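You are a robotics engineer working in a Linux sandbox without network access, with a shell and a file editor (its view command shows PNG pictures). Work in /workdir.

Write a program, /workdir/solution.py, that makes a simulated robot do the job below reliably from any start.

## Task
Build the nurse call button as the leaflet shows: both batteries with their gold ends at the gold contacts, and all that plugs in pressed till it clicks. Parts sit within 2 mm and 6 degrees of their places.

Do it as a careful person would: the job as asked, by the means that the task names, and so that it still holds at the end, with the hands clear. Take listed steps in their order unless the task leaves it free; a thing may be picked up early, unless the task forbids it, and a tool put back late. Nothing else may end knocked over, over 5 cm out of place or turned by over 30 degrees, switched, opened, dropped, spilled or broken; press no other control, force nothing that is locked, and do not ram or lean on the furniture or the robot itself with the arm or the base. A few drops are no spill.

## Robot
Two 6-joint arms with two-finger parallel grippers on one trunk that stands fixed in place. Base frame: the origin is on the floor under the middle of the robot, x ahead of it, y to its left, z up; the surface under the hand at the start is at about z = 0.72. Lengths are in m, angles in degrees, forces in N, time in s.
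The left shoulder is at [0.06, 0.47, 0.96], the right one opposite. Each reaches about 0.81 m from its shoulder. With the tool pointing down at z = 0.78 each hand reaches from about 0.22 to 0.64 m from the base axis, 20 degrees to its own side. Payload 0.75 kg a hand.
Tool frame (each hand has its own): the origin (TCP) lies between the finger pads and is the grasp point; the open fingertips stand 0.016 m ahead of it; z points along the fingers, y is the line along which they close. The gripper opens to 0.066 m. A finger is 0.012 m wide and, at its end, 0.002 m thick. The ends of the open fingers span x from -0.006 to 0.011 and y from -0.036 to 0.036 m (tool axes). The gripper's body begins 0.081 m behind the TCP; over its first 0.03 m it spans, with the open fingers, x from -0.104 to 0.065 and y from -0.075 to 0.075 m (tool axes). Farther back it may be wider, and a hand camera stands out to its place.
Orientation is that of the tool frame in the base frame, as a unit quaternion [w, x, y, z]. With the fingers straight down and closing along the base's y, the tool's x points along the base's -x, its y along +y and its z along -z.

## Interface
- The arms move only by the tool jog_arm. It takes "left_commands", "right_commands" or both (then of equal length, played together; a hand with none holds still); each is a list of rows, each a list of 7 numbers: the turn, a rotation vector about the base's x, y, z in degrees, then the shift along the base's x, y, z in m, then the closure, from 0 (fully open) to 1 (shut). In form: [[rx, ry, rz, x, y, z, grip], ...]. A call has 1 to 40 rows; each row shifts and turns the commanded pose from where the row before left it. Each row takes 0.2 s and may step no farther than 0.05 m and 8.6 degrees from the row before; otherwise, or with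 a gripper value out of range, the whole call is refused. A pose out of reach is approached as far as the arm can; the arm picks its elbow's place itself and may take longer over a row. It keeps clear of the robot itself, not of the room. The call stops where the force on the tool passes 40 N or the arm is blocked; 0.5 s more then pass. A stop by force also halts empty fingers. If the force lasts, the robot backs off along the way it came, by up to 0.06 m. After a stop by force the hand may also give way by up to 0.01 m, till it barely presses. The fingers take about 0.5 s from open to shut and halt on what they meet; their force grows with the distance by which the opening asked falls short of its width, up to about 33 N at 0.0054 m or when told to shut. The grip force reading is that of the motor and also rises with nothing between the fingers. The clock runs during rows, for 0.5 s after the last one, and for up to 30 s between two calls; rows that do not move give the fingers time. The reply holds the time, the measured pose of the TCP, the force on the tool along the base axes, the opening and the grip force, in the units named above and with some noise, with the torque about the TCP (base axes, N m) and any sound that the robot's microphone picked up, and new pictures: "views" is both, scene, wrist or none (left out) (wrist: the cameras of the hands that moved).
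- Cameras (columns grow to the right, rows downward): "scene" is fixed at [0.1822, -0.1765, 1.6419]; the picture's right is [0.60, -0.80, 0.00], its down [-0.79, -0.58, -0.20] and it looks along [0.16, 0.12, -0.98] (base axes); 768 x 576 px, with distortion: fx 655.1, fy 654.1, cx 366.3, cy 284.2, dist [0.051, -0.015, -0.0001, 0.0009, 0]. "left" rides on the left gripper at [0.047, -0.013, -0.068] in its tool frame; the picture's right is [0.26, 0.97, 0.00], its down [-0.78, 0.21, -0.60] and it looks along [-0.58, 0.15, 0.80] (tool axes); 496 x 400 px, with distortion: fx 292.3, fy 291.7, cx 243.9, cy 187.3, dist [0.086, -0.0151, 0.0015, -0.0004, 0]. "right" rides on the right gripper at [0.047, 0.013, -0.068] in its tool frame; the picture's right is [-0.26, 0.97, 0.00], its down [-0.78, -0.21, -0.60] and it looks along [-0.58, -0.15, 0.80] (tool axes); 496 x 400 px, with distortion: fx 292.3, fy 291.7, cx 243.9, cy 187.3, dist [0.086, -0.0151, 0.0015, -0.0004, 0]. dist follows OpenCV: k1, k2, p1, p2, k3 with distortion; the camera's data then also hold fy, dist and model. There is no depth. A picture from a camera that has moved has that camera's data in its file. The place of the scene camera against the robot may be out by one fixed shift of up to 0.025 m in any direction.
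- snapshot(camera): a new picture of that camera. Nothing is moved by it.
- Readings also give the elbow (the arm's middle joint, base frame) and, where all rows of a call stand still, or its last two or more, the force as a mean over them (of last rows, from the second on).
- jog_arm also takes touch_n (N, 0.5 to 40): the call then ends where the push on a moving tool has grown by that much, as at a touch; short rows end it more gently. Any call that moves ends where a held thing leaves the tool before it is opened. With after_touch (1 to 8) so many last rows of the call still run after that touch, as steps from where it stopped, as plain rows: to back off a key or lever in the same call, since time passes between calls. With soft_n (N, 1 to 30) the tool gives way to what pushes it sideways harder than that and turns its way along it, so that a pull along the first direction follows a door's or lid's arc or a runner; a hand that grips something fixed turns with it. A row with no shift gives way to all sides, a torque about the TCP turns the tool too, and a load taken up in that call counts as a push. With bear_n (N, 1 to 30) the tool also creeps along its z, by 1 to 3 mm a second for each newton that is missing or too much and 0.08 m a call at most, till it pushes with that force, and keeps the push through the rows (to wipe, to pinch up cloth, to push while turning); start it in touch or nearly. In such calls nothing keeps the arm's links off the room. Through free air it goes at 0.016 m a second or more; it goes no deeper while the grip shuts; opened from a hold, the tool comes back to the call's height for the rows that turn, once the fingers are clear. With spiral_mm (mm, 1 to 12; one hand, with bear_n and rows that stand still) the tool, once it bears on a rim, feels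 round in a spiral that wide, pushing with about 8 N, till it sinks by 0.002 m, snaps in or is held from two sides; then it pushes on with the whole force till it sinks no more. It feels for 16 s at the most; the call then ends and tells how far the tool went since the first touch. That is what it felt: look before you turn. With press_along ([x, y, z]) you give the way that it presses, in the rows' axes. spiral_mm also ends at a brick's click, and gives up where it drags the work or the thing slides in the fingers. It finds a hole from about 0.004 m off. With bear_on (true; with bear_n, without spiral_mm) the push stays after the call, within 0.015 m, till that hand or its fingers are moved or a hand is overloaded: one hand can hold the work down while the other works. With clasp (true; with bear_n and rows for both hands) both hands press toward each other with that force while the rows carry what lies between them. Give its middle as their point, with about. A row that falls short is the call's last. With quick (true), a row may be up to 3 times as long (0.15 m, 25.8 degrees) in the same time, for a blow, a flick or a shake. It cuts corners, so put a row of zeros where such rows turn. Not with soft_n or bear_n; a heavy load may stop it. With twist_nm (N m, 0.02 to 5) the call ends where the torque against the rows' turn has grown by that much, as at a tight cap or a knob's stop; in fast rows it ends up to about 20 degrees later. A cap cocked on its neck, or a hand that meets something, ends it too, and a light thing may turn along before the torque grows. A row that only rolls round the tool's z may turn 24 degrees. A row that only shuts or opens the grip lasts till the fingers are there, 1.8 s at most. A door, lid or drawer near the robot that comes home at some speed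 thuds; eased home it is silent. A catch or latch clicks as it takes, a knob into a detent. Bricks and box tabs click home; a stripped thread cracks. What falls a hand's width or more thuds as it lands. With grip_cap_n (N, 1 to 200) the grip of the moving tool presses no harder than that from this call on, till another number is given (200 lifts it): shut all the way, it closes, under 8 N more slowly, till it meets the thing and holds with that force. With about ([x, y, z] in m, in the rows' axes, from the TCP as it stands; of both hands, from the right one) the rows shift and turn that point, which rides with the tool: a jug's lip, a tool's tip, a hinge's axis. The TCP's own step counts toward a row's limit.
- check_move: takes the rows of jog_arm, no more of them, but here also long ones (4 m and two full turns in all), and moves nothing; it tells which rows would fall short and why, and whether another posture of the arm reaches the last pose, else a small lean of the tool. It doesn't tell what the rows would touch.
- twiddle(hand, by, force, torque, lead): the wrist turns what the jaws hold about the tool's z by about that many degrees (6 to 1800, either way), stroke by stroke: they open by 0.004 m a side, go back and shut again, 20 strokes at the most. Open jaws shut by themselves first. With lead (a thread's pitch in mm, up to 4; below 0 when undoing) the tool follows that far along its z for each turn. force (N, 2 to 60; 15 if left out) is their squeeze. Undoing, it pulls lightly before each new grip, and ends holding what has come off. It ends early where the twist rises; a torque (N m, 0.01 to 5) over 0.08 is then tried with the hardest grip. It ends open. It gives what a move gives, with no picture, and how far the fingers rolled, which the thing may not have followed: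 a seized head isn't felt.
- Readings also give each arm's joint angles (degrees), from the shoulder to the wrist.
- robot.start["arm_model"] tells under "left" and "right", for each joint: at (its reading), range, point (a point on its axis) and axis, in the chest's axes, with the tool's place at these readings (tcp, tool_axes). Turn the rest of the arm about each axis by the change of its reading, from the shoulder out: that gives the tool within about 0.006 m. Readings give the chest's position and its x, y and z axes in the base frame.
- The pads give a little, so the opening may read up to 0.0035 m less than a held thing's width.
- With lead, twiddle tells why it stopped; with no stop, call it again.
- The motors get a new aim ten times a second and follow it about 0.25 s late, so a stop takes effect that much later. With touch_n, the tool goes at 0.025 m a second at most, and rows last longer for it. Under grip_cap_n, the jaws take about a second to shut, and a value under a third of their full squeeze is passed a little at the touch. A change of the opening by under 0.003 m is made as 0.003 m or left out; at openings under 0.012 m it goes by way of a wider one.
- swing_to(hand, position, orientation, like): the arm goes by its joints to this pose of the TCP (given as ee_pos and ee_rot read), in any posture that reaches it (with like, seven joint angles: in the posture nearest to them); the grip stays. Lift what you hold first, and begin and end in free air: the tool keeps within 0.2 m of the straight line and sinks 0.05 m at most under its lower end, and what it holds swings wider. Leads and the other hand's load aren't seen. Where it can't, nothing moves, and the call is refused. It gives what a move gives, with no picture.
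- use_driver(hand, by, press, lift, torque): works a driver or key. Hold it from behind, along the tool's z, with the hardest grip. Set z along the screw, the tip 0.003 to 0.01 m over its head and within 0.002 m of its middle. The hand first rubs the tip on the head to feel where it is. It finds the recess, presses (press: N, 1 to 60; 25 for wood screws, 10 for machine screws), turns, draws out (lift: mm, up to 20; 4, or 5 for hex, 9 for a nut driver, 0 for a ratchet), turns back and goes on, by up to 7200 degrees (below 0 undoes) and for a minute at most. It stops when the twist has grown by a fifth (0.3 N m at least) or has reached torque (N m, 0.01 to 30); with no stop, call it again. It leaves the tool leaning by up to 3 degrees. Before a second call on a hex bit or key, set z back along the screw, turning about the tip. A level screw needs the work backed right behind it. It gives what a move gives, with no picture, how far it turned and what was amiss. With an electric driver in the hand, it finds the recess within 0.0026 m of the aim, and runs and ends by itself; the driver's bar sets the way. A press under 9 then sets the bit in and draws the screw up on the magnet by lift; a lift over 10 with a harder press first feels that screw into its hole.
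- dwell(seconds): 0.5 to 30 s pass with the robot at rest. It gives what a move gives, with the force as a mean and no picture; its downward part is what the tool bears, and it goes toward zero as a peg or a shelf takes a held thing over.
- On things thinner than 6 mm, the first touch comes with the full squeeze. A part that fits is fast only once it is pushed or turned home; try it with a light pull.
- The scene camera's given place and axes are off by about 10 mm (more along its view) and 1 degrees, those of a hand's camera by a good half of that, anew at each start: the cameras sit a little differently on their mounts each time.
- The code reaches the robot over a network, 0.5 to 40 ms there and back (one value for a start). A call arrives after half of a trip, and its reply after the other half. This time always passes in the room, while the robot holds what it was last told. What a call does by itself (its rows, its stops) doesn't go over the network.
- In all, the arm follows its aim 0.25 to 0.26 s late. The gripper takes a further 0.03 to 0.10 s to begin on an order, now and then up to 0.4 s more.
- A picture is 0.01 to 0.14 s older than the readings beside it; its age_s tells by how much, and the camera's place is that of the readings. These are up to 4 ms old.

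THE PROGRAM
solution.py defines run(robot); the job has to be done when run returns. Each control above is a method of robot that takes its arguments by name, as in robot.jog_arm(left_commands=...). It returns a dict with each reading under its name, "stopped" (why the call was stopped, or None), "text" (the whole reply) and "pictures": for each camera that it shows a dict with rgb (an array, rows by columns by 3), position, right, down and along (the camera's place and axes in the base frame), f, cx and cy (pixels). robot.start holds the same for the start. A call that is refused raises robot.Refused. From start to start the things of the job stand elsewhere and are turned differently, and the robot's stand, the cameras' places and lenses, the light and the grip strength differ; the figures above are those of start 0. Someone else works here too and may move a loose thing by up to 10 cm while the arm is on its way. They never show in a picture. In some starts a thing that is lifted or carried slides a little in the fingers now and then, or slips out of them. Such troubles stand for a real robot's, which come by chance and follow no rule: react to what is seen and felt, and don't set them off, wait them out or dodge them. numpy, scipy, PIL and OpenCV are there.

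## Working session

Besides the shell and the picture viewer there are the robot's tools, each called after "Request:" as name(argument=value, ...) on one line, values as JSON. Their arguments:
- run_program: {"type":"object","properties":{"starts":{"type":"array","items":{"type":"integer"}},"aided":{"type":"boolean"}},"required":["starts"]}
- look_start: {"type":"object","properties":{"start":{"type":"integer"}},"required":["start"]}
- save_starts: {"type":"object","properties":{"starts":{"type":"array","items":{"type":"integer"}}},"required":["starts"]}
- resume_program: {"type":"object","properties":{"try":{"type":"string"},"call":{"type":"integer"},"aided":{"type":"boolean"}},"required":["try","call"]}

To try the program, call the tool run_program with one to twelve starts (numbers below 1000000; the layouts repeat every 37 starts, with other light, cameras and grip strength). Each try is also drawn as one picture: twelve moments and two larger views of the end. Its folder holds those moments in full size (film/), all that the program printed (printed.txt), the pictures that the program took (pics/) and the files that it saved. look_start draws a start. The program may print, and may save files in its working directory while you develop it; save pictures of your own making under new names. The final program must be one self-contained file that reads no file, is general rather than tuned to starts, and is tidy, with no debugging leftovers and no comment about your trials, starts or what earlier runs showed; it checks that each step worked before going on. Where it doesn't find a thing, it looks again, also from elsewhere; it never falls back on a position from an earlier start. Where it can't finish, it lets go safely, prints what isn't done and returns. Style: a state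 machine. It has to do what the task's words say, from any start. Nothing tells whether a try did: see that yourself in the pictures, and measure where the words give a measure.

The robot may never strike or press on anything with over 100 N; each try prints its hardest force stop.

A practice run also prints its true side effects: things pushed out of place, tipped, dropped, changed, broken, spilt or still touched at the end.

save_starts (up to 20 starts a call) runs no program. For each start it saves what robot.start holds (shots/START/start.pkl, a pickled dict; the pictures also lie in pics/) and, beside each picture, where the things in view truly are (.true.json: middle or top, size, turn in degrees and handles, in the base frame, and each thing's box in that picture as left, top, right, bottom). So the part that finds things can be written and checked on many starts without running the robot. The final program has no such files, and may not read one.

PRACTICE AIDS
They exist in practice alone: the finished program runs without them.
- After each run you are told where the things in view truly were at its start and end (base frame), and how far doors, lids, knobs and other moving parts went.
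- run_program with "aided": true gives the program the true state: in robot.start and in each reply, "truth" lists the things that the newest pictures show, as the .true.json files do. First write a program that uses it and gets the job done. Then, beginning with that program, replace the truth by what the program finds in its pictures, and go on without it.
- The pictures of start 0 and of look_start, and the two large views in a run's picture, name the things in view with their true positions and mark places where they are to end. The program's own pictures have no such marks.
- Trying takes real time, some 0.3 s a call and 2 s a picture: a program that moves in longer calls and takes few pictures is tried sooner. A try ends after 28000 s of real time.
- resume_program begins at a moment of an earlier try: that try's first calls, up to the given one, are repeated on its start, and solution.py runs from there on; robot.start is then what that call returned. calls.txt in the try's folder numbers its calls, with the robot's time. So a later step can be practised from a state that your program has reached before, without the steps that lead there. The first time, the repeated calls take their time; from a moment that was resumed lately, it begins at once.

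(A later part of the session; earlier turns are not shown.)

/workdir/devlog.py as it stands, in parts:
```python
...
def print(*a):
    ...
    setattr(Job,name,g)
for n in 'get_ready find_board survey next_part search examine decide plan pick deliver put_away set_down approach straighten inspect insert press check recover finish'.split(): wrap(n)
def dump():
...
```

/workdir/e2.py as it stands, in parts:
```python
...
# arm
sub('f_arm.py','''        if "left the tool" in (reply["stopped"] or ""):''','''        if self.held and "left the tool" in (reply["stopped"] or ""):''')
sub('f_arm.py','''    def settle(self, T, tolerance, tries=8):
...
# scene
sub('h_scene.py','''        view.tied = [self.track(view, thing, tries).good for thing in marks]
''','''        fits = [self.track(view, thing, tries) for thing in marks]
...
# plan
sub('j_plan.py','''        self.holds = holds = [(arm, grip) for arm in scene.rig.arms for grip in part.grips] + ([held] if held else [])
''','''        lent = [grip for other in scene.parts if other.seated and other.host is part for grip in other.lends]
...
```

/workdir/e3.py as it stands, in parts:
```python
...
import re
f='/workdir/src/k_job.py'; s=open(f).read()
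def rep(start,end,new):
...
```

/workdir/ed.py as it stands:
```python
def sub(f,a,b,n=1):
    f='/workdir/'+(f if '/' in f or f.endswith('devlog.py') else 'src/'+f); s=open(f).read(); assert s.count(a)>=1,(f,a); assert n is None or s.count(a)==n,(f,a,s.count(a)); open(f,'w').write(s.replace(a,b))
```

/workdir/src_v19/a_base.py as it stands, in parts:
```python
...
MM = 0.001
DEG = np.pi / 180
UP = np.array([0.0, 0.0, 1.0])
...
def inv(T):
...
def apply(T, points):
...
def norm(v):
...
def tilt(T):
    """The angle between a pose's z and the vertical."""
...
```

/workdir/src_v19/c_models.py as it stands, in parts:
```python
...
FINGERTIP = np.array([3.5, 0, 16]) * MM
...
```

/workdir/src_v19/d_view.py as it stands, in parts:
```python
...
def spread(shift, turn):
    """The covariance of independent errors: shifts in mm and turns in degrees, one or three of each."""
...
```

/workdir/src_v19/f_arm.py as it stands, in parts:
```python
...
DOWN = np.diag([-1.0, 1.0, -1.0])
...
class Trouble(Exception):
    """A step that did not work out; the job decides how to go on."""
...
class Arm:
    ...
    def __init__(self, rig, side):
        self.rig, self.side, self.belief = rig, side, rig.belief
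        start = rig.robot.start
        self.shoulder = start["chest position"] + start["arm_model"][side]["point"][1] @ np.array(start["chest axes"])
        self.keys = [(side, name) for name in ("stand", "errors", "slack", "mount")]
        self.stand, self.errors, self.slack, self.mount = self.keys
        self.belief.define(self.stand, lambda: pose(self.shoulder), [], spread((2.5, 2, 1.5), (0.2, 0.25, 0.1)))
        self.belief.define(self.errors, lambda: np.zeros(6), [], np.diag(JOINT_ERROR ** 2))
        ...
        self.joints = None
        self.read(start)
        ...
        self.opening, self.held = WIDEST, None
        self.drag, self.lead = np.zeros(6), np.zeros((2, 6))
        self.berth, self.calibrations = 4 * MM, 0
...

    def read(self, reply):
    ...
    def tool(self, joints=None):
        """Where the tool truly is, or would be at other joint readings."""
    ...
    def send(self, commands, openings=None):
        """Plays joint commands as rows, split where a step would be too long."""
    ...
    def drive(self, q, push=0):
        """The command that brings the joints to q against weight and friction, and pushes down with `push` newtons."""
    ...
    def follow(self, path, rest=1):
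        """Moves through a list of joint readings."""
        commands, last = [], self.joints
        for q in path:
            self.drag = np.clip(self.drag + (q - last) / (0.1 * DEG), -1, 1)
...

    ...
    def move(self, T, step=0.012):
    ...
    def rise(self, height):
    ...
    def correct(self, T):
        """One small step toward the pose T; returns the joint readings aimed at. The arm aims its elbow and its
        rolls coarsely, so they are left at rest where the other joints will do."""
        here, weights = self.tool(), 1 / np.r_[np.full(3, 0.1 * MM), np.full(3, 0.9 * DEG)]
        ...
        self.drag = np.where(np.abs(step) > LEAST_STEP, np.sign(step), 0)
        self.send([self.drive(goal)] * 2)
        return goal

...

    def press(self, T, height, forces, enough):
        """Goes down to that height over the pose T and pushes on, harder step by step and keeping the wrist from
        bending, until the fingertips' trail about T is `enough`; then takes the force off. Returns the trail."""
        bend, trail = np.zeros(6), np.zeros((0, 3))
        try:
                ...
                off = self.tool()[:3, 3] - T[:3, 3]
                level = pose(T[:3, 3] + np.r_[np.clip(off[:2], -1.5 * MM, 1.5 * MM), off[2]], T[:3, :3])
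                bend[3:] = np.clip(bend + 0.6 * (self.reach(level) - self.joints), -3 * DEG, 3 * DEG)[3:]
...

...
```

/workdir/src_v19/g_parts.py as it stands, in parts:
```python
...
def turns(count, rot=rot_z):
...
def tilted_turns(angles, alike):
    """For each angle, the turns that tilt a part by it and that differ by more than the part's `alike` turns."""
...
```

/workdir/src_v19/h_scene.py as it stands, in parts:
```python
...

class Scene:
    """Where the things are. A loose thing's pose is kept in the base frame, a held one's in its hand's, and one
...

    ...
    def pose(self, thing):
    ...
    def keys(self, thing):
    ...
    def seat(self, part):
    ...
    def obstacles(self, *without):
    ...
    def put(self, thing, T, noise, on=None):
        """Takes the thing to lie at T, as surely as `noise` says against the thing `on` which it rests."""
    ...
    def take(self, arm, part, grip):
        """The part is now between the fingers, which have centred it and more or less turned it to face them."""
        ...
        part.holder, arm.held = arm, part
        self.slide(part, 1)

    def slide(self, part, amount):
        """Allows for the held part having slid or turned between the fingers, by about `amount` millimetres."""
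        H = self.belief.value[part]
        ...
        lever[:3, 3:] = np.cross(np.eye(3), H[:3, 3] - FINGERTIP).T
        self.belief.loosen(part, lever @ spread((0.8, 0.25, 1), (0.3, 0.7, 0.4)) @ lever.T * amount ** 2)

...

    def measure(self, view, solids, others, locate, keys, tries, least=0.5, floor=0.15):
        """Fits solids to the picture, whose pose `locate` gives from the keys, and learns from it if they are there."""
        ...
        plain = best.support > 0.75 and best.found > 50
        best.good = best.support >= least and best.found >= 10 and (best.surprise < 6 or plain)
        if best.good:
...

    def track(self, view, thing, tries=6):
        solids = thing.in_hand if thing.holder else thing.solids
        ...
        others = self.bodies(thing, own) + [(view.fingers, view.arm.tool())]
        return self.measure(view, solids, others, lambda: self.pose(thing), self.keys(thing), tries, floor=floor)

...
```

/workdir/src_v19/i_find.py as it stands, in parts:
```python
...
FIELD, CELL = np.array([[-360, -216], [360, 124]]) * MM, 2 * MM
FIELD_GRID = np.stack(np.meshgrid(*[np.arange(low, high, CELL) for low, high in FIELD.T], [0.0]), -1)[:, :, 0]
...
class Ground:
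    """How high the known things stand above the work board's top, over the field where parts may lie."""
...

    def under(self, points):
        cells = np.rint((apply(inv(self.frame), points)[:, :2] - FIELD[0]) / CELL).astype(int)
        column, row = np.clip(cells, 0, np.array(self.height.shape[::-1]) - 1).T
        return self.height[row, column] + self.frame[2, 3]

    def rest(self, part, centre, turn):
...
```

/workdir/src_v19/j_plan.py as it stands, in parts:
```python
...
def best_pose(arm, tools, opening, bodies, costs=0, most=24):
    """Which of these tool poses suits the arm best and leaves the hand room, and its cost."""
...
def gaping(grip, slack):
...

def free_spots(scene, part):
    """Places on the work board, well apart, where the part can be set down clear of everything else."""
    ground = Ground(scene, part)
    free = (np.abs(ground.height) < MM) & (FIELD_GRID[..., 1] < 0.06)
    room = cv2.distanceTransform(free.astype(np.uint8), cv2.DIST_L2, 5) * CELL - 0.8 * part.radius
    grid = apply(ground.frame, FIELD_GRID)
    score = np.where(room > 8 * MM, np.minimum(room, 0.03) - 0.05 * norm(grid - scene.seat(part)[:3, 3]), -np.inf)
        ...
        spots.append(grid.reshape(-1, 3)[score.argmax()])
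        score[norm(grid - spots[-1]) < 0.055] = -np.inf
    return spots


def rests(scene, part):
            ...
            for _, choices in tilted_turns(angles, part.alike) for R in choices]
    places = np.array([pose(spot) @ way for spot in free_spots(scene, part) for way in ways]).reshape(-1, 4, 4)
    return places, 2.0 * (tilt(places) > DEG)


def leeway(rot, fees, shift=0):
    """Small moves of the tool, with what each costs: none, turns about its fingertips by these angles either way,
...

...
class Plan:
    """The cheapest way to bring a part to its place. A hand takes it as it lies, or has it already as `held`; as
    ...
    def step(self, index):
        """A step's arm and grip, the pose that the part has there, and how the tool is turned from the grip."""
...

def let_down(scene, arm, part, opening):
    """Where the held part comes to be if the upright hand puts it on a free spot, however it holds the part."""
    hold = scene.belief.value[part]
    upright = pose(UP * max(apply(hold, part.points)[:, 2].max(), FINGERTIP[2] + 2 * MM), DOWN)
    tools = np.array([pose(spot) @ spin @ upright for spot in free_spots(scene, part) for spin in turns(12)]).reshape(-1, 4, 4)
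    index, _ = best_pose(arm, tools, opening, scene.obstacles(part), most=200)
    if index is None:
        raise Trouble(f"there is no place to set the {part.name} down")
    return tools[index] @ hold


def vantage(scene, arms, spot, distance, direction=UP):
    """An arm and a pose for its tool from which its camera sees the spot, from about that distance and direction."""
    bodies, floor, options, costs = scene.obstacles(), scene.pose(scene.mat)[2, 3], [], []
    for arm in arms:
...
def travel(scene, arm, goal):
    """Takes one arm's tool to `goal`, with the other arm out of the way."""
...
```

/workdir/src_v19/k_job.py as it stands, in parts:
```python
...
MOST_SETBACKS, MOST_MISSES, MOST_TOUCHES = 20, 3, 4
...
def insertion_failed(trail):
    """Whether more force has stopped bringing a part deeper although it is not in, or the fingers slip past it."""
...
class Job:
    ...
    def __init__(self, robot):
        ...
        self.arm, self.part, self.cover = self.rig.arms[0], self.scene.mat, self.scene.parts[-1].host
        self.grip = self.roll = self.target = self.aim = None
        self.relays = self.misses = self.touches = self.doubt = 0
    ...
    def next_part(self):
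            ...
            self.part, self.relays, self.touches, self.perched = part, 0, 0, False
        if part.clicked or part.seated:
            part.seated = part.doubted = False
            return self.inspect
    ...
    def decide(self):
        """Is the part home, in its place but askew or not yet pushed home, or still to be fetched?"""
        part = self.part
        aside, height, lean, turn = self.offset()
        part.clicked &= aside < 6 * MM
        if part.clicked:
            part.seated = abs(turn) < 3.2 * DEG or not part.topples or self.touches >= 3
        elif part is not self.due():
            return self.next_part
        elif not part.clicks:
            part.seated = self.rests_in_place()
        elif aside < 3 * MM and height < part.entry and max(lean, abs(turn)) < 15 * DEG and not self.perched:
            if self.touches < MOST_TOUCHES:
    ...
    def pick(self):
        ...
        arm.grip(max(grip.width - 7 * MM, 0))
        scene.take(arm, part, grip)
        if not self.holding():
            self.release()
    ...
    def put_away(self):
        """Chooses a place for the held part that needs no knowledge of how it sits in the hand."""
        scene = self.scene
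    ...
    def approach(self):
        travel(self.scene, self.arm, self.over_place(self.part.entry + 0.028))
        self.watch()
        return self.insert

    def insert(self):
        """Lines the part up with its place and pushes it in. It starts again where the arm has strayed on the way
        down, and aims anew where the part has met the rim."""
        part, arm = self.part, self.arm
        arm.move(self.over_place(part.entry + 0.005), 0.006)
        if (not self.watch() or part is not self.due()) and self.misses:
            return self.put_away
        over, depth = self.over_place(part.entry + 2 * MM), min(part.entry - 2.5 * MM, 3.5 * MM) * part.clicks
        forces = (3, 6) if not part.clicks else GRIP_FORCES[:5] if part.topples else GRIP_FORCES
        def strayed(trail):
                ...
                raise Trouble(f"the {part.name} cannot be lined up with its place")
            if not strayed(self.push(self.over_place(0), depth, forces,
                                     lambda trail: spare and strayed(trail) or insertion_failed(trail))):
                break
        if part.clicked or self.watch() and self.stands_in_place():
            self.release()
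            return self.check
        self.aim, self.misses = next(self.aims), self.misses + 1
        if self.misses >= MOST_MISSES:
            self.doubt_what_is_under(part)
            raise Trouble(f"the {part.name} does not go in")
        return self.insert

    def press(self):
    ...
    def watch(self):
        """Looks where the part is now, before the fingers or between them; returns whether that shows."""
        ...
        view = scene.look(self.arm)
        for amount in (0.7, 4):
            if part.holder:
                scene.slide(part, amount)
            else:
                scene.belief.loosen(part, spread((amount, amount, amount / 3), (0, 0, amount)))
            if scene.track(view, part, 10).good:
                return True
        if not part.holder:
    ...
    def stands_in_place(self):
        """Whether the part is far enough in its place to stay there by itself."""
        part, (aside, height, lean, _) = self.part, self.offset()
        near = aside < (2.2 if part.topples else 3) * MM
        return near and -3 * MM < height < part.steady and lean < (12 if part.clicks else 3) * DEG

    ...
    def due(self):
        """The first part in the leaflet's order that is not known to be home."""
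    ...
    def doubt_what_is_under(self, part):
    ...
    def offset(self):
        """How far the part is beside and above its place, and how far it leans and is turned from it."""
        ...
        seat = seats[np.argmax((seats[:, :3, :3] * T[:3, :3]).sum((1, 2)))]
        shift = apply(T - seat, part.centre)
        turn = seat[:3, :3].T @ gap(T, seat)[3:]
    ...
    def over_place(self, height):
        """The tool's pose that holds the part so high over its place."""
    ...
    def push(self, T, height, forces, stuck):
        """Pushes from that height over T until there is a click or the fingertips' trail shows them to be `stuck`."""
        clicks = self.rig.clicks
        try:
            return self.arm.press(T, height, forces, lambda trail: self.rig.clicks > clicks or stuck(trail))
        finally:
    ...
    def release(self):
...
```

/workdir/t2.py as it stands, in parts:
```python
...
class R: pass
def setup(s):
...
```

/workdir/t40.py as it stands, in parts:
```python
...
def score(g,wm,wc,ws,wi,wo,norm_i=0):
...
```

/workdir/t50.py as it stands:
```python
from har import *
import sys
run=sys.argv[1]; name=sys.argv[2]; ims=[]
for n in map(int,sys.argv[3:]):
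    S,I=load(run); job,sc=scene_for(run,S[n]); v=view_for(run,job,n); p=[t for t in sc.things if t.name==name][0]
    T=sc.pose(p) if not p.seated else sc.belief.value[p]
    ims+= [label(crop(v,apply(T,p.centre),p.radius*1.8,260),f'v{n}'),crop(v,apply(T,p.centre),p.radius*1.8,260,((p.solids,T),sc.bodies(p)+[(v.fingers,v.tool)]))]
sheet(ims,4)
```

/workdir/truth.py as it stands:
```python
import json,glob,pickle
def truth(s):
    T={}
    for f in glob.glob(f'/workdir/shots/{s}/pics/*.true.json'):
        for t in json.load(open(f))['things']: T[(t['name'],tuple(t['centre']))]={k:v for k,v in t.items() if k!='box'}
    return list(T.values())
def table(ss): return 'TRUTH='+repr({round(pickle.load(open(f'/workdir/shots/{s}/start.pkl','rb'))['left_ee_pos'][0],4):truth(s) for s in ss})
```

View /workdir/v/a.png

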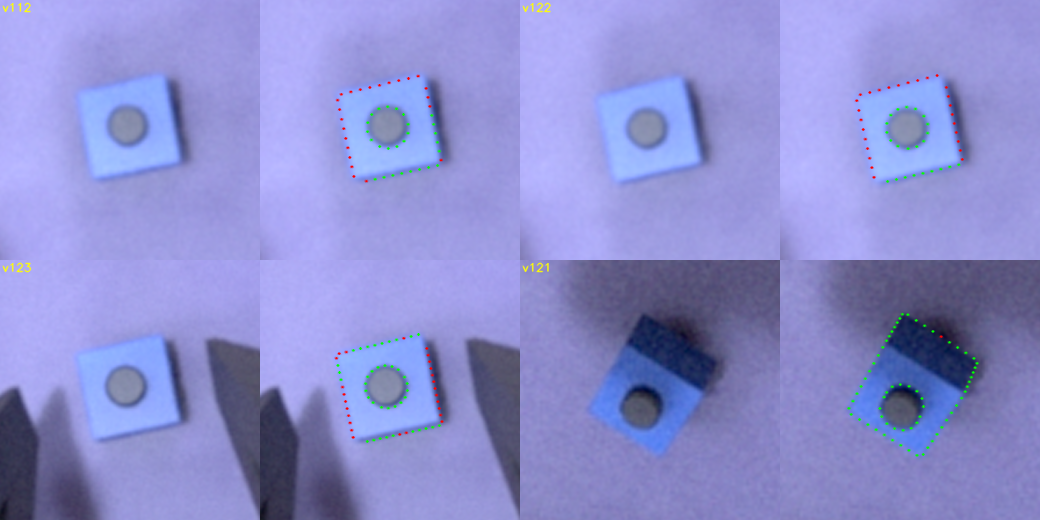

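```bash
cd /workdir && cat > e60.py <<'E'
from ed import sub
# 1 elbow integrator
sub('f_arm.py','self.drag, self.lead = np.zeros(6), np.zeros((2, 6))','self.drag, self.lead, self.urge = np.zeros(6), np.zeros((2, 6)), np.zeros(6)')
sub('f_arm.py','''        commands, last = [], self.joints
        for q in path:''','''        commands, last, self.urge = [], self.joints, np.zeros(6)
        for q in path:''')
sub('f_arm.py','''        rolls coarsely, so they are left at rest where the other joints will do."""''','''        rolls coarsely, so they are left at rest where the other joints will do, and the elbow is urged on by what
        it has lately missed."""''')
sub('f_arm.py','''        self.send([self.drive(goal)] * 2)
        return goal''','''        self.send([self.drive(goal) + self.urge] * 2)
        self.urge[2] = 0.7 * self.urge[2] + 0.5 * (goal - self.joints)[2]
        return goal''')
# 2 pushing
sub('f_arm.py','''    def press(self, T, height, forces, enough):
        """Goes down to that height over the pose T and pushes on, harder step by step and keeping the wrist from
        bending, until the fingertips' trail about T is `enough`; then takes the force off. Returns the trail."""''','''    def press(self, T, height, forces, enough, play=1.5 * MM):
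        """Goes down to that height over the pose T and pushes on, harder step by step, keeping the wrist from
        bending and giving way sideways by `play`, until the fingertips' trail about T is `enough`; then takes the
        force off. Returns the trail."""''')
sub('f_arm.py','np.clip(off[:2], -1.5 * MM, 1.5 * MM)','np.clip(off[:2], -play, play)')
sub('k_job.py','''            return self.arm.press(T, height, forces, lambda trail: self.rig.clicks > clicks or stuck(trail))''','''            return self.arm.press(T, height, forces, lambda trail: self.rig.clicks > clicks or stuck(trail), play)''')
sub('k_job.py','''        clicks = self.rig.clicks
        try:''','''        clicks, play = self.rig.clicks, 0 if self.part.topples else 1.5 * MM
        try:''')
sub('h_scene.py','''        self.slide(part, 1)

    def slide(self, part, amount):
        """Allows for the held part having slid or turned between the fingers, by about `amount` millimetres."""''','''        self.slide(part, SLIDING)

    def slide(self, part, noise):
        """Allows for the held part having slid or turned about the fingertips."""''')
sub('h_scene.py','lever @ spread((0.8, 0.25, 1), (0.3, 0.7, 0.4)) @ lever.T * amount ** 2','lever @ noise @ lever.T')
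sub('h_scene.py','''class Scene:''','''SLIDING, WRENCHING = spread((0.8, 0.25, 1), (0.3, 0.7, 0.4)), spread((1, 0.3, 2), (0.5, 8, 1))


class Scene:''')
sub('h_scene.py','''        best.good = best.support >= least and best.found >= 10 and (best.surprise < 6 or plain)''','''        enough = best.support >= (least if best.surprise < 2 else max(least, 0.5)) and best.found >= 10
        best.good = enough and (best.surprise < 6 or plain)''')
sub('h_scene.py','def track(self, view, thing, tries=6):','def track(self, view, thing, tries=6, least=0.5):')
sub('h_scene.py','self.keys(thing), tries, floor=floor)','self.keys(thing), tries, least, floor)')
sub('h_scene.py','keys, tries, least=0.5, floor=0.15):','keys, tries, least, floor=0.15):')
sub('k_job.py','''        for amount in (0.7, 4):
            if part.holder:
                scene.slide(part, amount)
''','''        for amount, least in ((0.7, 0.4), (4, 0.65 if part.holder else 0.5)):
            if part.holder:
                scene.slide(part, SLIDING * amount ** 2)
''')
sub('k_job.py','if scene.track(view, part, 10).good:\n                return True','if scene.track(view, part, 10, least).good:\n                return True')
sub('k_job.py','''        travel(self.scene, self.arm, self.over_place(self.part.entry + 0.028))
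        self.watch()
        return self.insert
''','''        part = self.part
        travel(self.scene, self.arm, self.over_place(part.entry + 0.028))
        self.watch()
        self.arm.move(self.over_place(part.entry + 0.005), 0.006)
        return self.insert if self.watch() and part is self.due() or not self.misses else self.put_away
''')
sub('k_job.py','''        """Lines the part up with its place and pushes it in. It starts again where the arm has strayed on the way
        down, and aims anew where the part has met the rim."""
        part, arm = self.part, self.arm
        arm.move(self.over_place(part.entry + 0.005), 0.006)
        if (not self.watch() or part is not self.due()) and self.misses:
            return self.put_away
''','''        """Lines the part up with its place and pushes it in, starting again where the arm strays on the way down."""
        part, arm = self.part, self.arm
''')
sub('k_job.py','''            if not strayed(self.push(self.over_place(0), depth, forces,
                                     lambda trail: spare and strayed(trail) or insertion_failed(trail))):
                break
        if part.clicked or self.watch() and self.stands_in_place():
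            self.release()
            return self.check
        self.aim, self.misses = next(self.aims), self.misses + 1
        if self.misses >= MOST_MISSES:
            self.doubt_what_is_under(part)
            raise Trouble(f"the {part.name} does not go in")
        return self.insert
''','''            trail = self.push(self.over_place(0), depth, forces, lambda trail: spare and strayed(trail) or insertion_failed(trail))
            if not strayed(trail):
                break
        if not part.clicked:
            self.scene.slide(part, WRENCHING * part.topples)
            stands = self.stands_in_place() if self.watch() else 0 < trail[-1:, 2].sum() < part.steady - MM
            if not stands and self.due() is not part.host:
                return self.withdraw
        self.release()
        return self.check

    def withdraw(self):
        """Draws the part back out, to be aimed anew. One that has wedged brings its host along, and is left in it."""
        part, arm, down = self.part, self.arm, self.arm.tool()
        arm.rise(np.clip(part.entry + 0.005 - self.offset()[1], 0.005, 0.02))
        self.watch()
        if self.due() is part.host:
            arm.move(down, 0.004)
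            self.release()
            return self.check
        self.aim, self.misses = next(self.aims), self.misses + 1
        if self.misses >= MOST_MISSES:
            self.doubt_what_is_under(part)
            raise Trouble(f"the {part.name} does not go in")
        return self.deliver
''')
sub('devlog.py',"inspect insert press","inspect insert withdraw press")
E
python e60.py && grep -n "stands_in_place\|self.offset()\|offset(" src/k_job.py
```

```text
149:        aside, height, lean, turn = self.offset()
210:            self.arm.move(nudge(scene.pose(part), np.r_[0, 0, 0, -UP * self.offset()[3]]) @ inv(scene.belief.value[part]))
279:            stands = self.stands_in_place() if self.watch() else 0 < trail[-1:, 2].sum() < part.steady - MM
288:        arm.rise(np.clip(part.entry + 0.005 - self.offset()[1], 0.005, 0.02))
310:        height = max(self.offset()[1], 0)
328:        fine = self.part.clicked or (self.stands_in_place() if self.part.clicks else self.rests_in_place())
410:        height = 0 if home else np.clip(self.offset()[1], 0, part.entry)
418:        return result.good and (part.clicked or not part.clicks or result.support > 0.7 and self.offset()[1] > -2 * MM)
420:    def stands_in_place(self):
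422:        part, (aside, height, lean, _) = self.part, self.offset()
428:        aside, height, lean, turn = self.offset()
443:    def offset(self):
```

```bash
cd /workdir && cat > e61.py <<'E'
from ed import sub
sub('k_job.py','''            stands = self.stands_in_place() if self.watch() else 0 < trail[-1:, 2].sum() < part.steady - MM
            if not stands and self.due() is not part.host:
                return self.withdraw
''','''            felt = len(trail) > 0 and -3 * MM < trail[-1, 2] < part.steady - MM
            if not (self.stands_in_place() if self.watch() else felt) and self.due() is not part.host:
                return self.withdraw
''')
sub('k_job.py','''        self.watch()
        if self.due() is part.host:
            arm.move(down, 0.004)''','''        if self.watch() and self.stands_in_place() or self.due() is part.host:
            arm.move(down, 0.004)''')
sub('k_job.py','''        if part.clicked:
            return self.straighten
        arm.rise(0.03)''','''        if part.clicked:
            return self.straighten
        if part.topples and self.stands_in_place():
            return self.withdraw
        arm.rise(0.03)''')
sub('k_job.py','''        near = aside < (2.2 if part.topples else 3) * MM
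        return near and -3 * MM < height < part.steady and lean < (12 if part.clicks else 3) * DEG''','''        most_aside, most_lean = (2.2, 22) if part.topples else (3, 12 if part.clicks else 3)
        return aside < most_aside * MM and -3 * MM < height < part.steady and lean < most_lean * DEG''')
sub('k_job.py','height < part.entry and max(lean, abs(turn)) < 15 * DEG and not self.perched','height < part.entry and lean < 22 * DEG and abs(turn) < 15 * DEG and not self.perched')
sub('k_job.py','shift = apply(T - seat, part.centre)','shift = apply(T - seat, part.centre * (not part.topples))')
sub('k_job.py','''        if part.clicked or part.seated:
            part.seated = part.doubted = False''','''        if part.clicked or part.seated or part.known and self.stands_in_place():
            part.seated = part.doubted = False''')
# 4 places to set down
sub('j_plan.py','''def free_spots(scene, part):
    """Places on the work board, well apart, where the part can be set down clear of everything else."""
    ground = Ground(scene, part)
    free = (np.abs(ground.height) < MM) & (FIELD_GRID[..., 1] < 0.06)
    room = cv2.distanceTransform(free.astype(np.uint8), cv2.DIST_L2, 5) * CELL - 0.8 * part.radius
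''','''def free_places(scene, part, ways):
    """These poses of the part, moved to spots on the work board where they are clear of everything else."""
    ground = Ground(scene, part)
    free = (np.abs(ground.height) < MM) & (FIELD_GRID[..., 1] < 0.06)
    room = cv2.distanceTransform(free.astype(np.uint8), cv2.DIST_L2, 5) * CELL - min(0.8 * part.radius, 0.03)
''')
sub('j_plan.py','''        score[norm(grid - spots[-1]) < 0.055] = -np.inf
    return spots
''','''        score[norm(grid - spots[-1]) < 0.055] = -np.inf
    places = np.array([pose(spot) @ way for spot in spots for way in ways]).reshape(-1, 4, 4)
    return places[[part.topples or ground.bare(apply(T, part.outline)) for T in places]]
''')
sub('j_plan.py','''    places = np.array([pose(spot) @ way for spot in free_spots(scene, part) for way in ways]).reshape(-1, 4, 4)
    return places, 2.0''','''    places = free_places(scene, part, ways)
    return places, 2.0''')
E
python e61.py; grep -n "FIELD\b\|CELL =" src/i_find.py | head; grep -n "^MAT\|^KEEP_OUT\|^MAT_BERTH\|^LEAFLET\|^BACK" src/c_models.py | cut -c1-220
```

```text
5:FIELD, CELL = np.array([[-360, -216], [360, 124]]) * MM, 2 * MM
6:FIELD_GRID = np.stack(np.meshgrid(*[np.arange(low, high, CELL) for low, high in FIELD.T], [0.0]), -1)[:, :, 0]
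60:        cells = np.rint((apply(inv(self.frame), points)[:, :2] - FIELD[0]) / CELL).astype(int)
9:MAT = [box("purple", 0, -50, (-MAT_THICKNESS, 0), 580, 270),
14:MAT_BERTH = [box("purple", 0, -50, (-MAT_THICKNESS, 0), 585, 275)]
15:LEAFLET = [Solid(BOX, "white", (0, 0, 124), (420, 3, 326), turn=rot_x(-36 * DEG))]
16:LEAFLET_PLACE = np.array([0, 187, 0]) * MM
18:KEEP_OUT = [Solid(BOX, "white", (0, 0, 124) + rot_x(-36 * DEG) @ (0, 88, 0), (432, 200, 350), turn=rot_x(-36 * DEG)),
54:BACK, BOARD = back_solids(), board_solids()
```

```bash
cd /workdir && cat > e62.py <<'E'
from ed import sub
s=open('src/j_plan.py').read()
a=s.index('def free_places'); b=s.index('def leeway')
s=s[:a]+'''def free_places(scene, part, attitudes):
    """Poses in which the part, turned in one of these ways, lies on the work board clear of everything else."""
    ground = Ground(scene, part)
    free = (np.abs(ground.height) < MM) & (FIELD_GRID[..., 1] < 0.06)
    room, grid = cv2.distanceTransform(free.astype(np.uint8), cv2.DIST_L2, 5) * CELL, apply(ground.frame, FIELD_GRID)
    score = np.minimum(room - 0.8 * part.radius, 0.03) - 0.05 * norm(grid - scene.seat(part)[:3, 3])
    score[room < 8 * MM + min(0.8 * part.radius, 0.028)] = -np.inf
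    spots = []
    while score.max() > -np.inf and len(spots) < 14:
        spots.append(grid.reshape(-1, 3)[score.argmax()])
        score[norm(grid - spots[-1]) < 0.055] = -np.inf
    ways = [pose(-R @ part.centre - UP * ((part.points - part.centre) @ R[2]).min(), R) for R in attitudes]
    places = [pose(spot) @ way for spot in spots for way in ways]
    return np.array([T for T in places if room[ground.cells(apply(T, part.points[::5]))].min() > 4 * MM]).reshape(-1, 4, 4)


def rests(scene, part):
    """Poses in which the part may be set down, upright or on its way there, and what each costs."""
    angles = [angle for angle in (0, 90, 180) if angle * DEG < 45 * DEG + tilt(scene.pose(part)) * part.topples]
    places = free_places(scene, part, [R for _, choices in tilted_turns(angles, part.alike) for R in choices])
    return places, 2.0 * (tilt(places) > DEG)


'''+s[b:]
a=s.index('def let_down'); b=s.index('def vantage')
s=s[:a]+'''def let_down(scene, arm, part, opening):
    """A free place for the held part: upright if the hand can do that, else as the upright hand has it."""
    hold = scene.belief.value[part]
    places = free_places(scene, part, [spin @ R for R in (np.eye(3), DOWN @ hold[:3, :3]) for spin in turns(24)[:, :3, :3]])
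    drops = np.maximum(scene.pose(scene.mat)[2, 3] + 2 * MM - places[:, 2] @ inv(hold) @ np.r_[FINGERTIP, 1], 0)
    places[:, 2, 3] += drops
    costs = 4.0 * (tilt(places) > DEG) + drops / MM
    index, _ = best_pose(arm, places @ inv(hold), opening, scene.obstacles(part), costs, 200)
    if index is None:
        raise Trouble(f"there is no place to set the {part.name} down")
    return places[index]


'''+s[b:]
open('src/j_plan.py','w').write(s)
sub('i_find.py','''    def under(self, points):
        cells = np.rint((apply(inv(self.frame), points)[:, :2] - FIELD[0]) / CELL).astype(int)
        column, row = np.clip(cells, 0, np.array(self.height.shape[::-1]) - 1).T
        return self.height[row, column] + self.frame[2, 3]
''','''    def cells(self, points):
        cells = np.rint((apply(inv(self.frame), points)[:, :2] - FIELD[0]) / CELL).astype(int)
        return tuple(np.clip(cells[:, ::-1], 0, np.array(self.height.shape) - 1).T)

    def under(self, points):
        return self.height[self.cells(points)] + self.frame[2, 3]
''')
sub('k_job.py','"""Chooses a place for the held part that needs no knowledge of how it sits in the hand."""','"""Chooses a place for the held part, without regard to how it can be taken from there."""')
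E
python e62.py && ./build.sh && cat dev.py | head; cat t2.py
```

```text
built
import glob,json,pickle,sys,time,os
for f in sorted(glob.glob('/workdir/src/[a-y]_*.py')): exec(compile(open(f).read(),f,'exec'))
from mont import mont
import kin
np.set_printoptions(precision=2,suppress=True,linewidth=170)
def draw(view,targets,others,s=1,box_=None,allpts=False):
    im=view.rgb[...,::-1]; im=(255*(im/max(np.percentile(im,99.7),1)).clip(0,1)**.7).astype(np.uint8)
    x0,y0,x1,y1=box_ or (0,0,view.width,view.height)
    im=cv2.resize(im[y0:y1,x0:x1],None,fx=s,fy=s,interpolation=cv2.INTER_CUBIC)
    def put(p,c):
exec(open('dev.py').read())
from truth import truth
NAMES={'circuit board':'circuit board','round buzzer':'buzzer','signal lamp':'lamp','radio module':'radio','push switch':'switch','battery cell':'battery','call unit cover':'cover','lamp lens':'lens','round call key':'key'}
class R: pass
def setup(s):
    r=R(); r.start=pickle.load(open(f'shots/{s}/start.pkl','rb')); job=Job(r); sc=job.scene; T=truth(s); b=[t for t in T if 'back' in t['name']][0]
    U=pose((*b['centre'][:2],.729),rot_z(b['yaw']*DEG)); sc.begin(U)
    for t in T:
        if 'leaflet' in t['name']: sc.leaflet.place=pose(apply(inv(U),t['centre'])*(1,1,0))
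        if t['name'] in NAMES:
            p=[p for p in sc.parts if p.name==NAMES[t['name']] and not p.known][0]; tl=t['tilt'] if p.name!='battery' else 0
            sc.put(p,pose(t['centre'],rot_z(t['yaw']*DEG)@rot_y(tl*DEG))@pose(-p.centre),spread(1,1)); p.flat=tl%90<3
            if p.name=='radio' and tl>45:
                C=[pose(t['centre'],rot_z((t['yaw']+k)*DEG)@rot_y(tl*DEG))@pose(-p.centre) for k in (0,90)]
                sc.put(p,max(C,key=lambda T:distances([(MAT[:1],U)],apply(T,p.points)).min()),spread(1,1))
    return job
def story(pl):
    if not pl.steps: return '--'
    o=[]
    for k in range(len(pl.steps)):
        tb,h,p=pl.steps[k]
        if tb.choice[h,p] is None: o.append('held'); continue
        arm,g,T,play=pl.step(k); a=norm(rotvec(play))/DEG
        o.append((arm.side[0] if k%2==0 else '>')+'%d'%round(lean(T@g.tool@play)/DEG)+('~%d'%round(a) if a>1 else '')+('t%d'%round(tilt(T)/DEG) if k%2 and tilt(T)>2*DEG else ''))
    return ''.join(o)+' %.0f'%pl.cost
if __name__=='__main__':
  for s in map(int,sys.argv[1:]):
    job=setup(s); sc=job.scene; out=[]; t0=time.time(); luck=functools.partial(job.random.exponential,0)
    for p in sc.parts:
        if p.known:
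            t=time.time(); pl=Plan(sc,p,luck,2,2.5*(not p.flat)); t=time.time()-t
            if pl.cost>6 or t>4: out.append(p.name[:4]+('*' if tilt(sc.pose(p))>.1 else '')+' '+story(pl)+(' (%.0fs)'%t if t>4 else ''))
        sc.put(p,sc.seat(p),spread(1,1)); p.seated=True
    print(s,' | '.join(out),'%.0fs'%(time.time()-t0),flush=True)
```

```bash
cd /workdir && export OMP_NUM_THREADS=1 OPENBLAS_NUM_THREADS=1 && cat > t51.py <<'E'
__name__='x'
exec(open('t2.py').read())
for s in map(int,sys.argv[1:]):
    job=setup(s); sc=job.scene; out=[]; luck=functools.partial(job.random.exponential,0)
    for p in sc.parts:
        if p.known and p.name in('cover','circuit board','battery','radio','key'):
            pl=Plan(sc,p,luck,2,0)
            if pl.steps:
                arm,g,T,play=pl.step(0); n=len(rests(sc,p)[0]); T0=sc.pose(p)
                sc.belief.value[p]=inv(g.tool); p.holder=arm; t=time.time()
                try: P=let_down(sc,arm,p,gaping(g,1.5*MM)); r='t%.0f'%(tilt(P)/DEG)
                except Trouble: r='NONE'
                p.holder=None; out.append('%s %d %s'%(p.name[:3],n,r))
        sc.put(p,sc.seat(p),spread(1,1)); p.seated=True
    print(s,' | '.join(out),flush=True)
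E
(python t51.py $(seq 0 18) > /tmp/a.txt 2>&1 &  python t51.py $(seq 19 36) > /tmp/b.txt 2>&1; wait); cat /tmp/a.txt /tmp/b.txt
```

```text
0 cir 109 t0 | rad 168 t0 | bat 336 t0 | bat 336 t0 | cov 64 t0 | key 14 t0
1 cir 71 t0 | rad 168 t0 | bat 336 t0 | bat 336 t0 | cov 58 t0 | key 14 t0
2 cir 82 t0 | rad 168 t0 | bat 336 t0 | bat 336 t0 | cov 70 t0 | key 14 t0
3 cir 146 t0 | rad 168 t0 | bat 336 t0 | bat 336 t0 | cov 64 t0 | key 14 t0
4 cir 91 t9 | rad 168 t0 | bat 336 t0 | bat 336 t0 | cov 56 t0 | key 14 t0
5 cir 115 t0 | rad 168 t0 | bat 336 t36 | bat 336 t0 | cov 62 t0 | key 14 t0
6 cir 120 t18 | rad 168 t0 | bat 336 t0 | bat 336 t0 | cov 70 t0 | key 14 t0
7 cir 125 t0 | rad 840 t63 | bat 336 t0 | bat 336 t0 | cov 66 t0 | key 14 t0
8 cir 156 t18 | rad 168 t0 | bat 336 t0 | bat 336 t0 | cov 62 t0 | key 14 t0
9 cir 116 t0 | rad 168 t0 | bat 336 t0 | bat 336 t0 | cov 78 t0 | key 14 t0
10 cir 137 t0 | rad 168 t0 | bat 336 t0 | bat 336 t0 | cov 70 t0 | key 14 t0
11 cir 123 t0 | rad 168 t0 | bat 336 t0 | bat 336 t0 | cov 78 t0 | key 14 t0
12 cir 185 t18 | rad 168 t0 | bat 336 t0 | bat 336 t0 | cov 62 t0 | key 14 t0
13 cir 81 t0 | rad 168 t0 | bat 330 t0 | bat 336 t0 | cov 72 t0 | key 14 t0
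14 cir 109 t0 | rad 168 t0 | bat 324 t0 | bat 336 t0 | cov 34 t0 | key 14 t0
15 cir 112 t9 | rad 168 t0 | bat 336 t0 | bat 336 t0 | cov 70 t0 | key 14 t0
16 cir 104 t0 | rad 168 t0 | bat 336 t0 | bat 336 t0 | cov 76 t0 | key 14 t0
17 cir 106 t0 | rad 168 t0 | bat 330 t0 | bat 336 t0 | cov 62 t0 | key 14 t0
18 cir 156 t9 | rad 168 t0 | bat 336 t0 | bat 336 t0 | cov 70 t0 | key 14 t0
19 cir 83 t18 | rad 168 t0 | bat 336 t0 | bat 336 t0 | cov 62 t0 | key 14 t0
20 cir 104 t0 | rad 168 t0 | bat 330 t0 | bat 336 t0 | cov 74 t0 | key 14 t0
21 cir 86 t18 | rad 168 t0 | bat 336 t0 | bat 336 t0 | cov 62 t0 | key 14 t0
22 cir 88 t18 | rad 168 t0 | bat 336 t0 | bat 336 t0 | cov 54 t0 | key 14 t0
23 cir 129 t9 | rad 168 t0 | bat 336 t0 | bat 336 t0 | cov 56 t0 | key 14 t0
24 cir 109 t18 | rad 168 t0 | bat 336 t0 | bat 336 t0 | cov 68 t0 | key 14 t0
25 cir 138 t9 | bat 336 t0 | bat 336 t0 | cov 72 t0 | key 14 t0
26 cir 121 t18 | rad 168 t0 | bat 336 t0 | bat 336 t0 | cov 72 t0 | key 14 t0
27 cir 73 t0 | rad 168 t0 | bat 336 t0 | bat 336 t0 | cov 60 t0 | key 14 t0
28 cir 56 t0 | rad 168 t0 | bat 336 t0 | bat 336 t0 | cov 60 t0 | key 14 t0
29 cir 91 t18 | rad 1008 t171 | bat 330 t0 | bat 336 t0 | cov 70 t0 | key 14 t0
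30 cir 114 t0 | rad 168 t0 | bat 336 t0 | bat 336 t0 | cov 72 t0 | key 14 t0
31 cir 75 t0 | rad 168 t0 | bat 336 t0 | bat 336 t0 | cov 60 NONE | key 14 t0
32 cir 148 t0 | rad 840 t63 | bat 336 t0 | bat 336 t0 | cov 68 t0 | key 14 t0
33 cir 139 t0 | bat 336 t0 | bat 336 t0 | cov 72 t0 | key 14 t0
34 cir 88 t0 | rad 168 t0 | bat 336 t0 | bat 336 t0 | cov 64 t0 | key 14 t0
35 cir 123 t18 | rad 168 t0 | bat 336 t0 | bat 336 t0 | cov 72 t0 | key 14 t0
36 cir 90 t9 | rad 168 t0 | bat 336 t0 | bat 336 t0 | cov 62 t0 | key 14 t0
```

```bash
cd /workdir && cat > e63.py <<'E'
from ed import sub
sub('j_plan.py','''    if index is None:
        raise Trouble(f"there is no place to set the {part.name} down")
    return places[index]
''','''    return None if index is None else places[index]
''')
sub('k_job.py','''        """Chooses a place for the held part, without regard to how it can be taken from there."""
        scene = self.scene
        self.target = inv(scene.pose(scene.mat)) @ let_down(scene, self.arm, self.part, gaping(self.grip, 1.5 * MM))
''','''        """Chooses any free place for the held part, or else the one that it came from."""
        place = let_down(self.scene, self.arm, self.part, gaping(self.grip, 1.5 * MM))
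        self.target = self.origin if place is None else inv(self.scene.pose(self.scene.mat)) @ place
''')
sub('k_job.py','self.grip = self.roll = self.target = self.aim = None','self.grip = self.roll = self.origin = self.target = self.aim = None')
sub('k_job.py','''        scene.take(arm, part, grip)
''','''        self.origin = inv(scene.pose(scene.mat)) @ scene.pose(part)
        scene.take(arm, part, grip)
''')
E
python e63.py && ./build.sh; awk '/- insert lens left/{c++} c>=1' runs/036_start32/log.txt | grep -v "id[0-9]\|work board\| back " | head -64 | cut -c1-150
```

```text
built
1571 - insert lens left #717 cpu 369   [-0.2 -0.2  0.3] [ 0.4 -0.2 -0. ]
1573    v176 cover ok 103/109 s1.0 [0.2 0.  0. ] [ 0.  -0.1  0.1]
1573    v176 lens ok 54/71 s4.3 [-0.9 -0.4 -2.6] [-0.2 -0.   0.2]
1580    settle [ 0.8 -0.4  2.3] -> [ 0.4  0.3 -1.3] [ 0.3 -0.4  1. ] 7
1581      push 4 [ 0.8  1.6 -0. ] [ 0.4  0.5 -0.2] F [-10.8   9.3   2.2] gap 16.5
1582      push 8 [ 3.3  0.1 -0. ] [ 0.2 -0.5 -0.6] F [-6.6  5.4  7.4] gap 16.5
1584      push 12 [ 3.5 -0.  -0.3] [ 0.7 -1.  -0.8] F [-3.4  3.7 11.2] gap 16.5
1585      push 16 [ 3.5 -0.1 -0.4] [ 0.9 -0.8 -0.7] F [-2.8  3.5 15.6] gap 16.5
1586      push 19 [ 3.2  0.3 -0.9] [ 1.  -0.8 -0.9] F [-4.6  3.3 15.9] gap 16.5
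1589      push None [ 4.1 -0.1  1.1] [ 1.5 -0.3 -1.2] F [-12.1   9.3   2.2] gap 16.5
1589    v177 cover ok 104/108 s1.1 [ 0.7 -0.4  0.1] [ 0.1 -0.2  0.1]
1589    v177 lens ok 60/74 s2.1 [-0.5 -0.  -1.6] [-0.  -0.2  0.2]
1589 - insert lens left #734 cpu 370   [-2.3  1.1  3.9] [ 0.5  0.1 -0.4]
1590    v178 cover ok 124/130 s3.0 [-0.6  0.5 -1.2] [0.1 0.1 0.1]
1590    v178 lens ok 49/74 s1.1 [-0.3 -0.  -0.7] [0.2 0.  0. ]
1595    settle [-1.   1.4 -4.7] -> [ 0.3 -0.6 -0.2] [-0.5 -0.1  0.7] 5
1596      push 4 [-1.2 -0.2  2. ] [ 0.7  0.3 -0.8] F [-10.1   8.    2.8] gap 16.5
1598      push 8 [-0.6  0.2 -3.9] [ 0.4 -0.1 -0.3] F [ 4.3 -3.9  3.9] gap 16.5
1599      push 12 [-0.9  0.9 -6.7] [ 0.6 -0.2 -0.4] F [-8.7  7.4 10.5] gap 16.5
1600      push 16 [-1.8  1.3 -5.3] [ 1.   0.  -0.7] F [-4.6  2.8  0.3] gap 16.5
1600    v179 cover ok 93/99 s2.1 [-0.3  0.8  0.4] [ 0.  -0.2  0.3]
1600    v179 lens ok 57/64 s0.8 [-0.2 -0.  -0.5] [-0.1 -0.1  0. ]
1600 - insert lens left #746 cpu 371   [-3.   1.4  4.8] [ 0.6  0.1 -0.4]
1601    v180 cover ok 122/128 s2.0 [-0.1  0.2 -0.7] [ 0.   0.  -0.3]
1601    v180 lens ok 54/72 s0.5 [-0.  -0.1 -0.4] [0. 0. 0.]
1611    settle [ 3.1  2.4 -5.7] -> [ 0.1  0.  -1.6] [-0.4 -0.9  0.5] 10
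1612      push 4 [-1.  -1.3  3. ] [ 0.1  0.2 -0.4] F [12.6 -8.4 -4.5] gap 16.5
1614      push 8 [-2.9  2.1 -3.9] [ 1.1  0.4 -0.5] F [ 3.8 -1.7  6.1] gap 16.5
1615      push 12 [ 0.3 -0.1 -4.5] [ 0.6 -0.8 -0.6] F [ 0.9 -1.4  9.9] gap 16.5
1616      push 16 [-0.9  0.6 -4.1] [ 1.  -0.6 -0.9] F [-6.   5.   1.1] gap 16.5
1616    v181 cover ok 95/100 s1.2 [ 1.   0.1 -0. ] [-0.  -0.1 -0.2]
1616    v181 lens ok 58/66 s0.4 [ 0.  -0.1  0.2] [ 0.3  0.1 -0. ]
1616 PRINT Setback: the lens does not go in.
1616 - recover lens left #763 cpu 371   [-2.9  1.4  5.1] [ 0.6 -0.2 -0.3]
1617 - deliver lens left #764 cpu 371 U[-65.9  -0.2  46.9] tilt 2 yaw -151 | err [ 0.1 -0.2 -8.1] tilt 3 yaw 18  [-2.9  1.4  5.1] [ 0.6 -0.2 -0.3]
1617    v182 cover ok 109/115 s1.1 [ 0.1  0.3 -0.3] [ 0.   0.  -0.1]
1617    v182 lens ok 56/73 s0.4 [ 0.1 -0.1 -0.3] [-0.1 -0.1  0. ]
1617    plan held>27 lw18:27>27 cost 10.6 0.3s
1617 - set_down lens left #765 cpu 372   [-3.   1.4  5.4] [ 0.7 -0.1 -0.3]
1627    v183 lens ok 58/71 s3.1 [-0.5 -0.4  2.6] [ 0.4 -0.2  0.1]
1630    settle [ -2.    2.3 -14.2] -> [-0.5  1.2  0.3] [ 0.5  0.4 -0.1] 3
1631      push 2 [-1.5  0.2 -2.1] [-0.2  0.1  0.1] F [-8.7  6.4  2.5] gap 16.5
1634      push None [-3.  -2.3 -6.2] [-0.7  0.3 -0.1] F [ 8.2 -7.1  1.9] gap 16.5
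1638 - examine lens left #776 cpu 372   
1642    v184 lens ok 65/65 s0.4 [-0.1  0.1 -0.2] [0.2 0.1 0. ]
1642 - decide lens left #778 cpu 375 U[-216.4  -83.1    8.2] tilt 1 yaw 89 | err [-3.4  3.9  0.2] tilt 0 yaw 153 [173.3 -27.4   0.7  -0. ] 
1642 == next_part lens left #778 cpu 375   
1642 - inspect cover left #778 cpu 375   
1648    v185 cover ok 169/169 s3.3 [ 2.8  1.8 -0.5] [-0.   0.7 -0.5]
1648 - decide cover left #780 cpu 375 U[-0.3  1.3 17.8] tilt 1 yaw -1 | err [-0.3  1.3 -1.2] tilt 0 yaw 0 [ 1.3 -0.3  0.8 -0.6] 
1648 == next_part cover left #780 cpu 375   
1648 - examine lens left #780 cpu 375   
1651    v186 lens ok 77/80 s0.3 [-0.   0.  -0.1] [ 0.2  0.1 -0. ]
1651 - decide lens left #782 cpu 377 U[-215.9  -83.7    8.3] tilt 1 yaw 89 | err [-2.9  3.3  0.3] tilt 0 yaw 153 [173.1 -27.4   0.7  -0. ] 
1651 - plan lens left #782 cpu 377   
1651    plan lw18:27>27 cost 6.0 0.3s
1651 - pick lens left #782 cpu 377   
1666    v187 lens ok 81/81 s0.7 [ 0.  -0.2 -0.5] [0.1 0.1 0. ]
1667    v188 lens ok 94/100 s0.4 [ 0.2  0.1 -0. ] [0.1 0.2 0. ]
1669    settle [-3.6  1.  -6.3] -> [ 0.1  0.3 -1.4] [-0.8  0.4  0.6] 2
1672    settle [-0.4 -0.5 -0.3] -> [ 0.6  0.2 -0.1] [-0.4  0.3  0.3] 1
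1676 - deliver lens left #793 cpu 378 U[-218.7  -88.3   35.7] tilt 2 yaw 164 | err [-2.7  3.7 -1.3] tilt 2 yaw 152  [-0.5  0.  -0.1] [ 0.1  0.6 -0. ]
1676    v189 lens ok 73/73 s1.4 [-0.2 -0.6  1.5] [0.1 0.2 0. ]
1676    plan held>27 cost 6.0 0.3s
```

```bash
cd /workdir && export OMP_NUM_THREADS=1 OPENBLAS_NUM_THREADS=1 && python t50.py 036_start32 lens 174 175 176 177 179 183; grep -n "^LENS\|^KEY" -A3 src/c_models.py
```

```text
64:LENS = [disc("red", 0, 0, (0, 5.4), 12), disc("red", 0, 0, (5.4, 13.9), 17.75), dome("red", 13.9, 3.1, 17.65)]
65:KEY = [disc("orange", 0, 0, (0, 6.8), 22.6), disc("orange", 0, 0, (6.8, 15.3), 35.55), dome("orange", 15.3, 1.7, 35.45)]
66-
67-
68-# ---------------------------------------------------------------- the hand, in its tool frame
```

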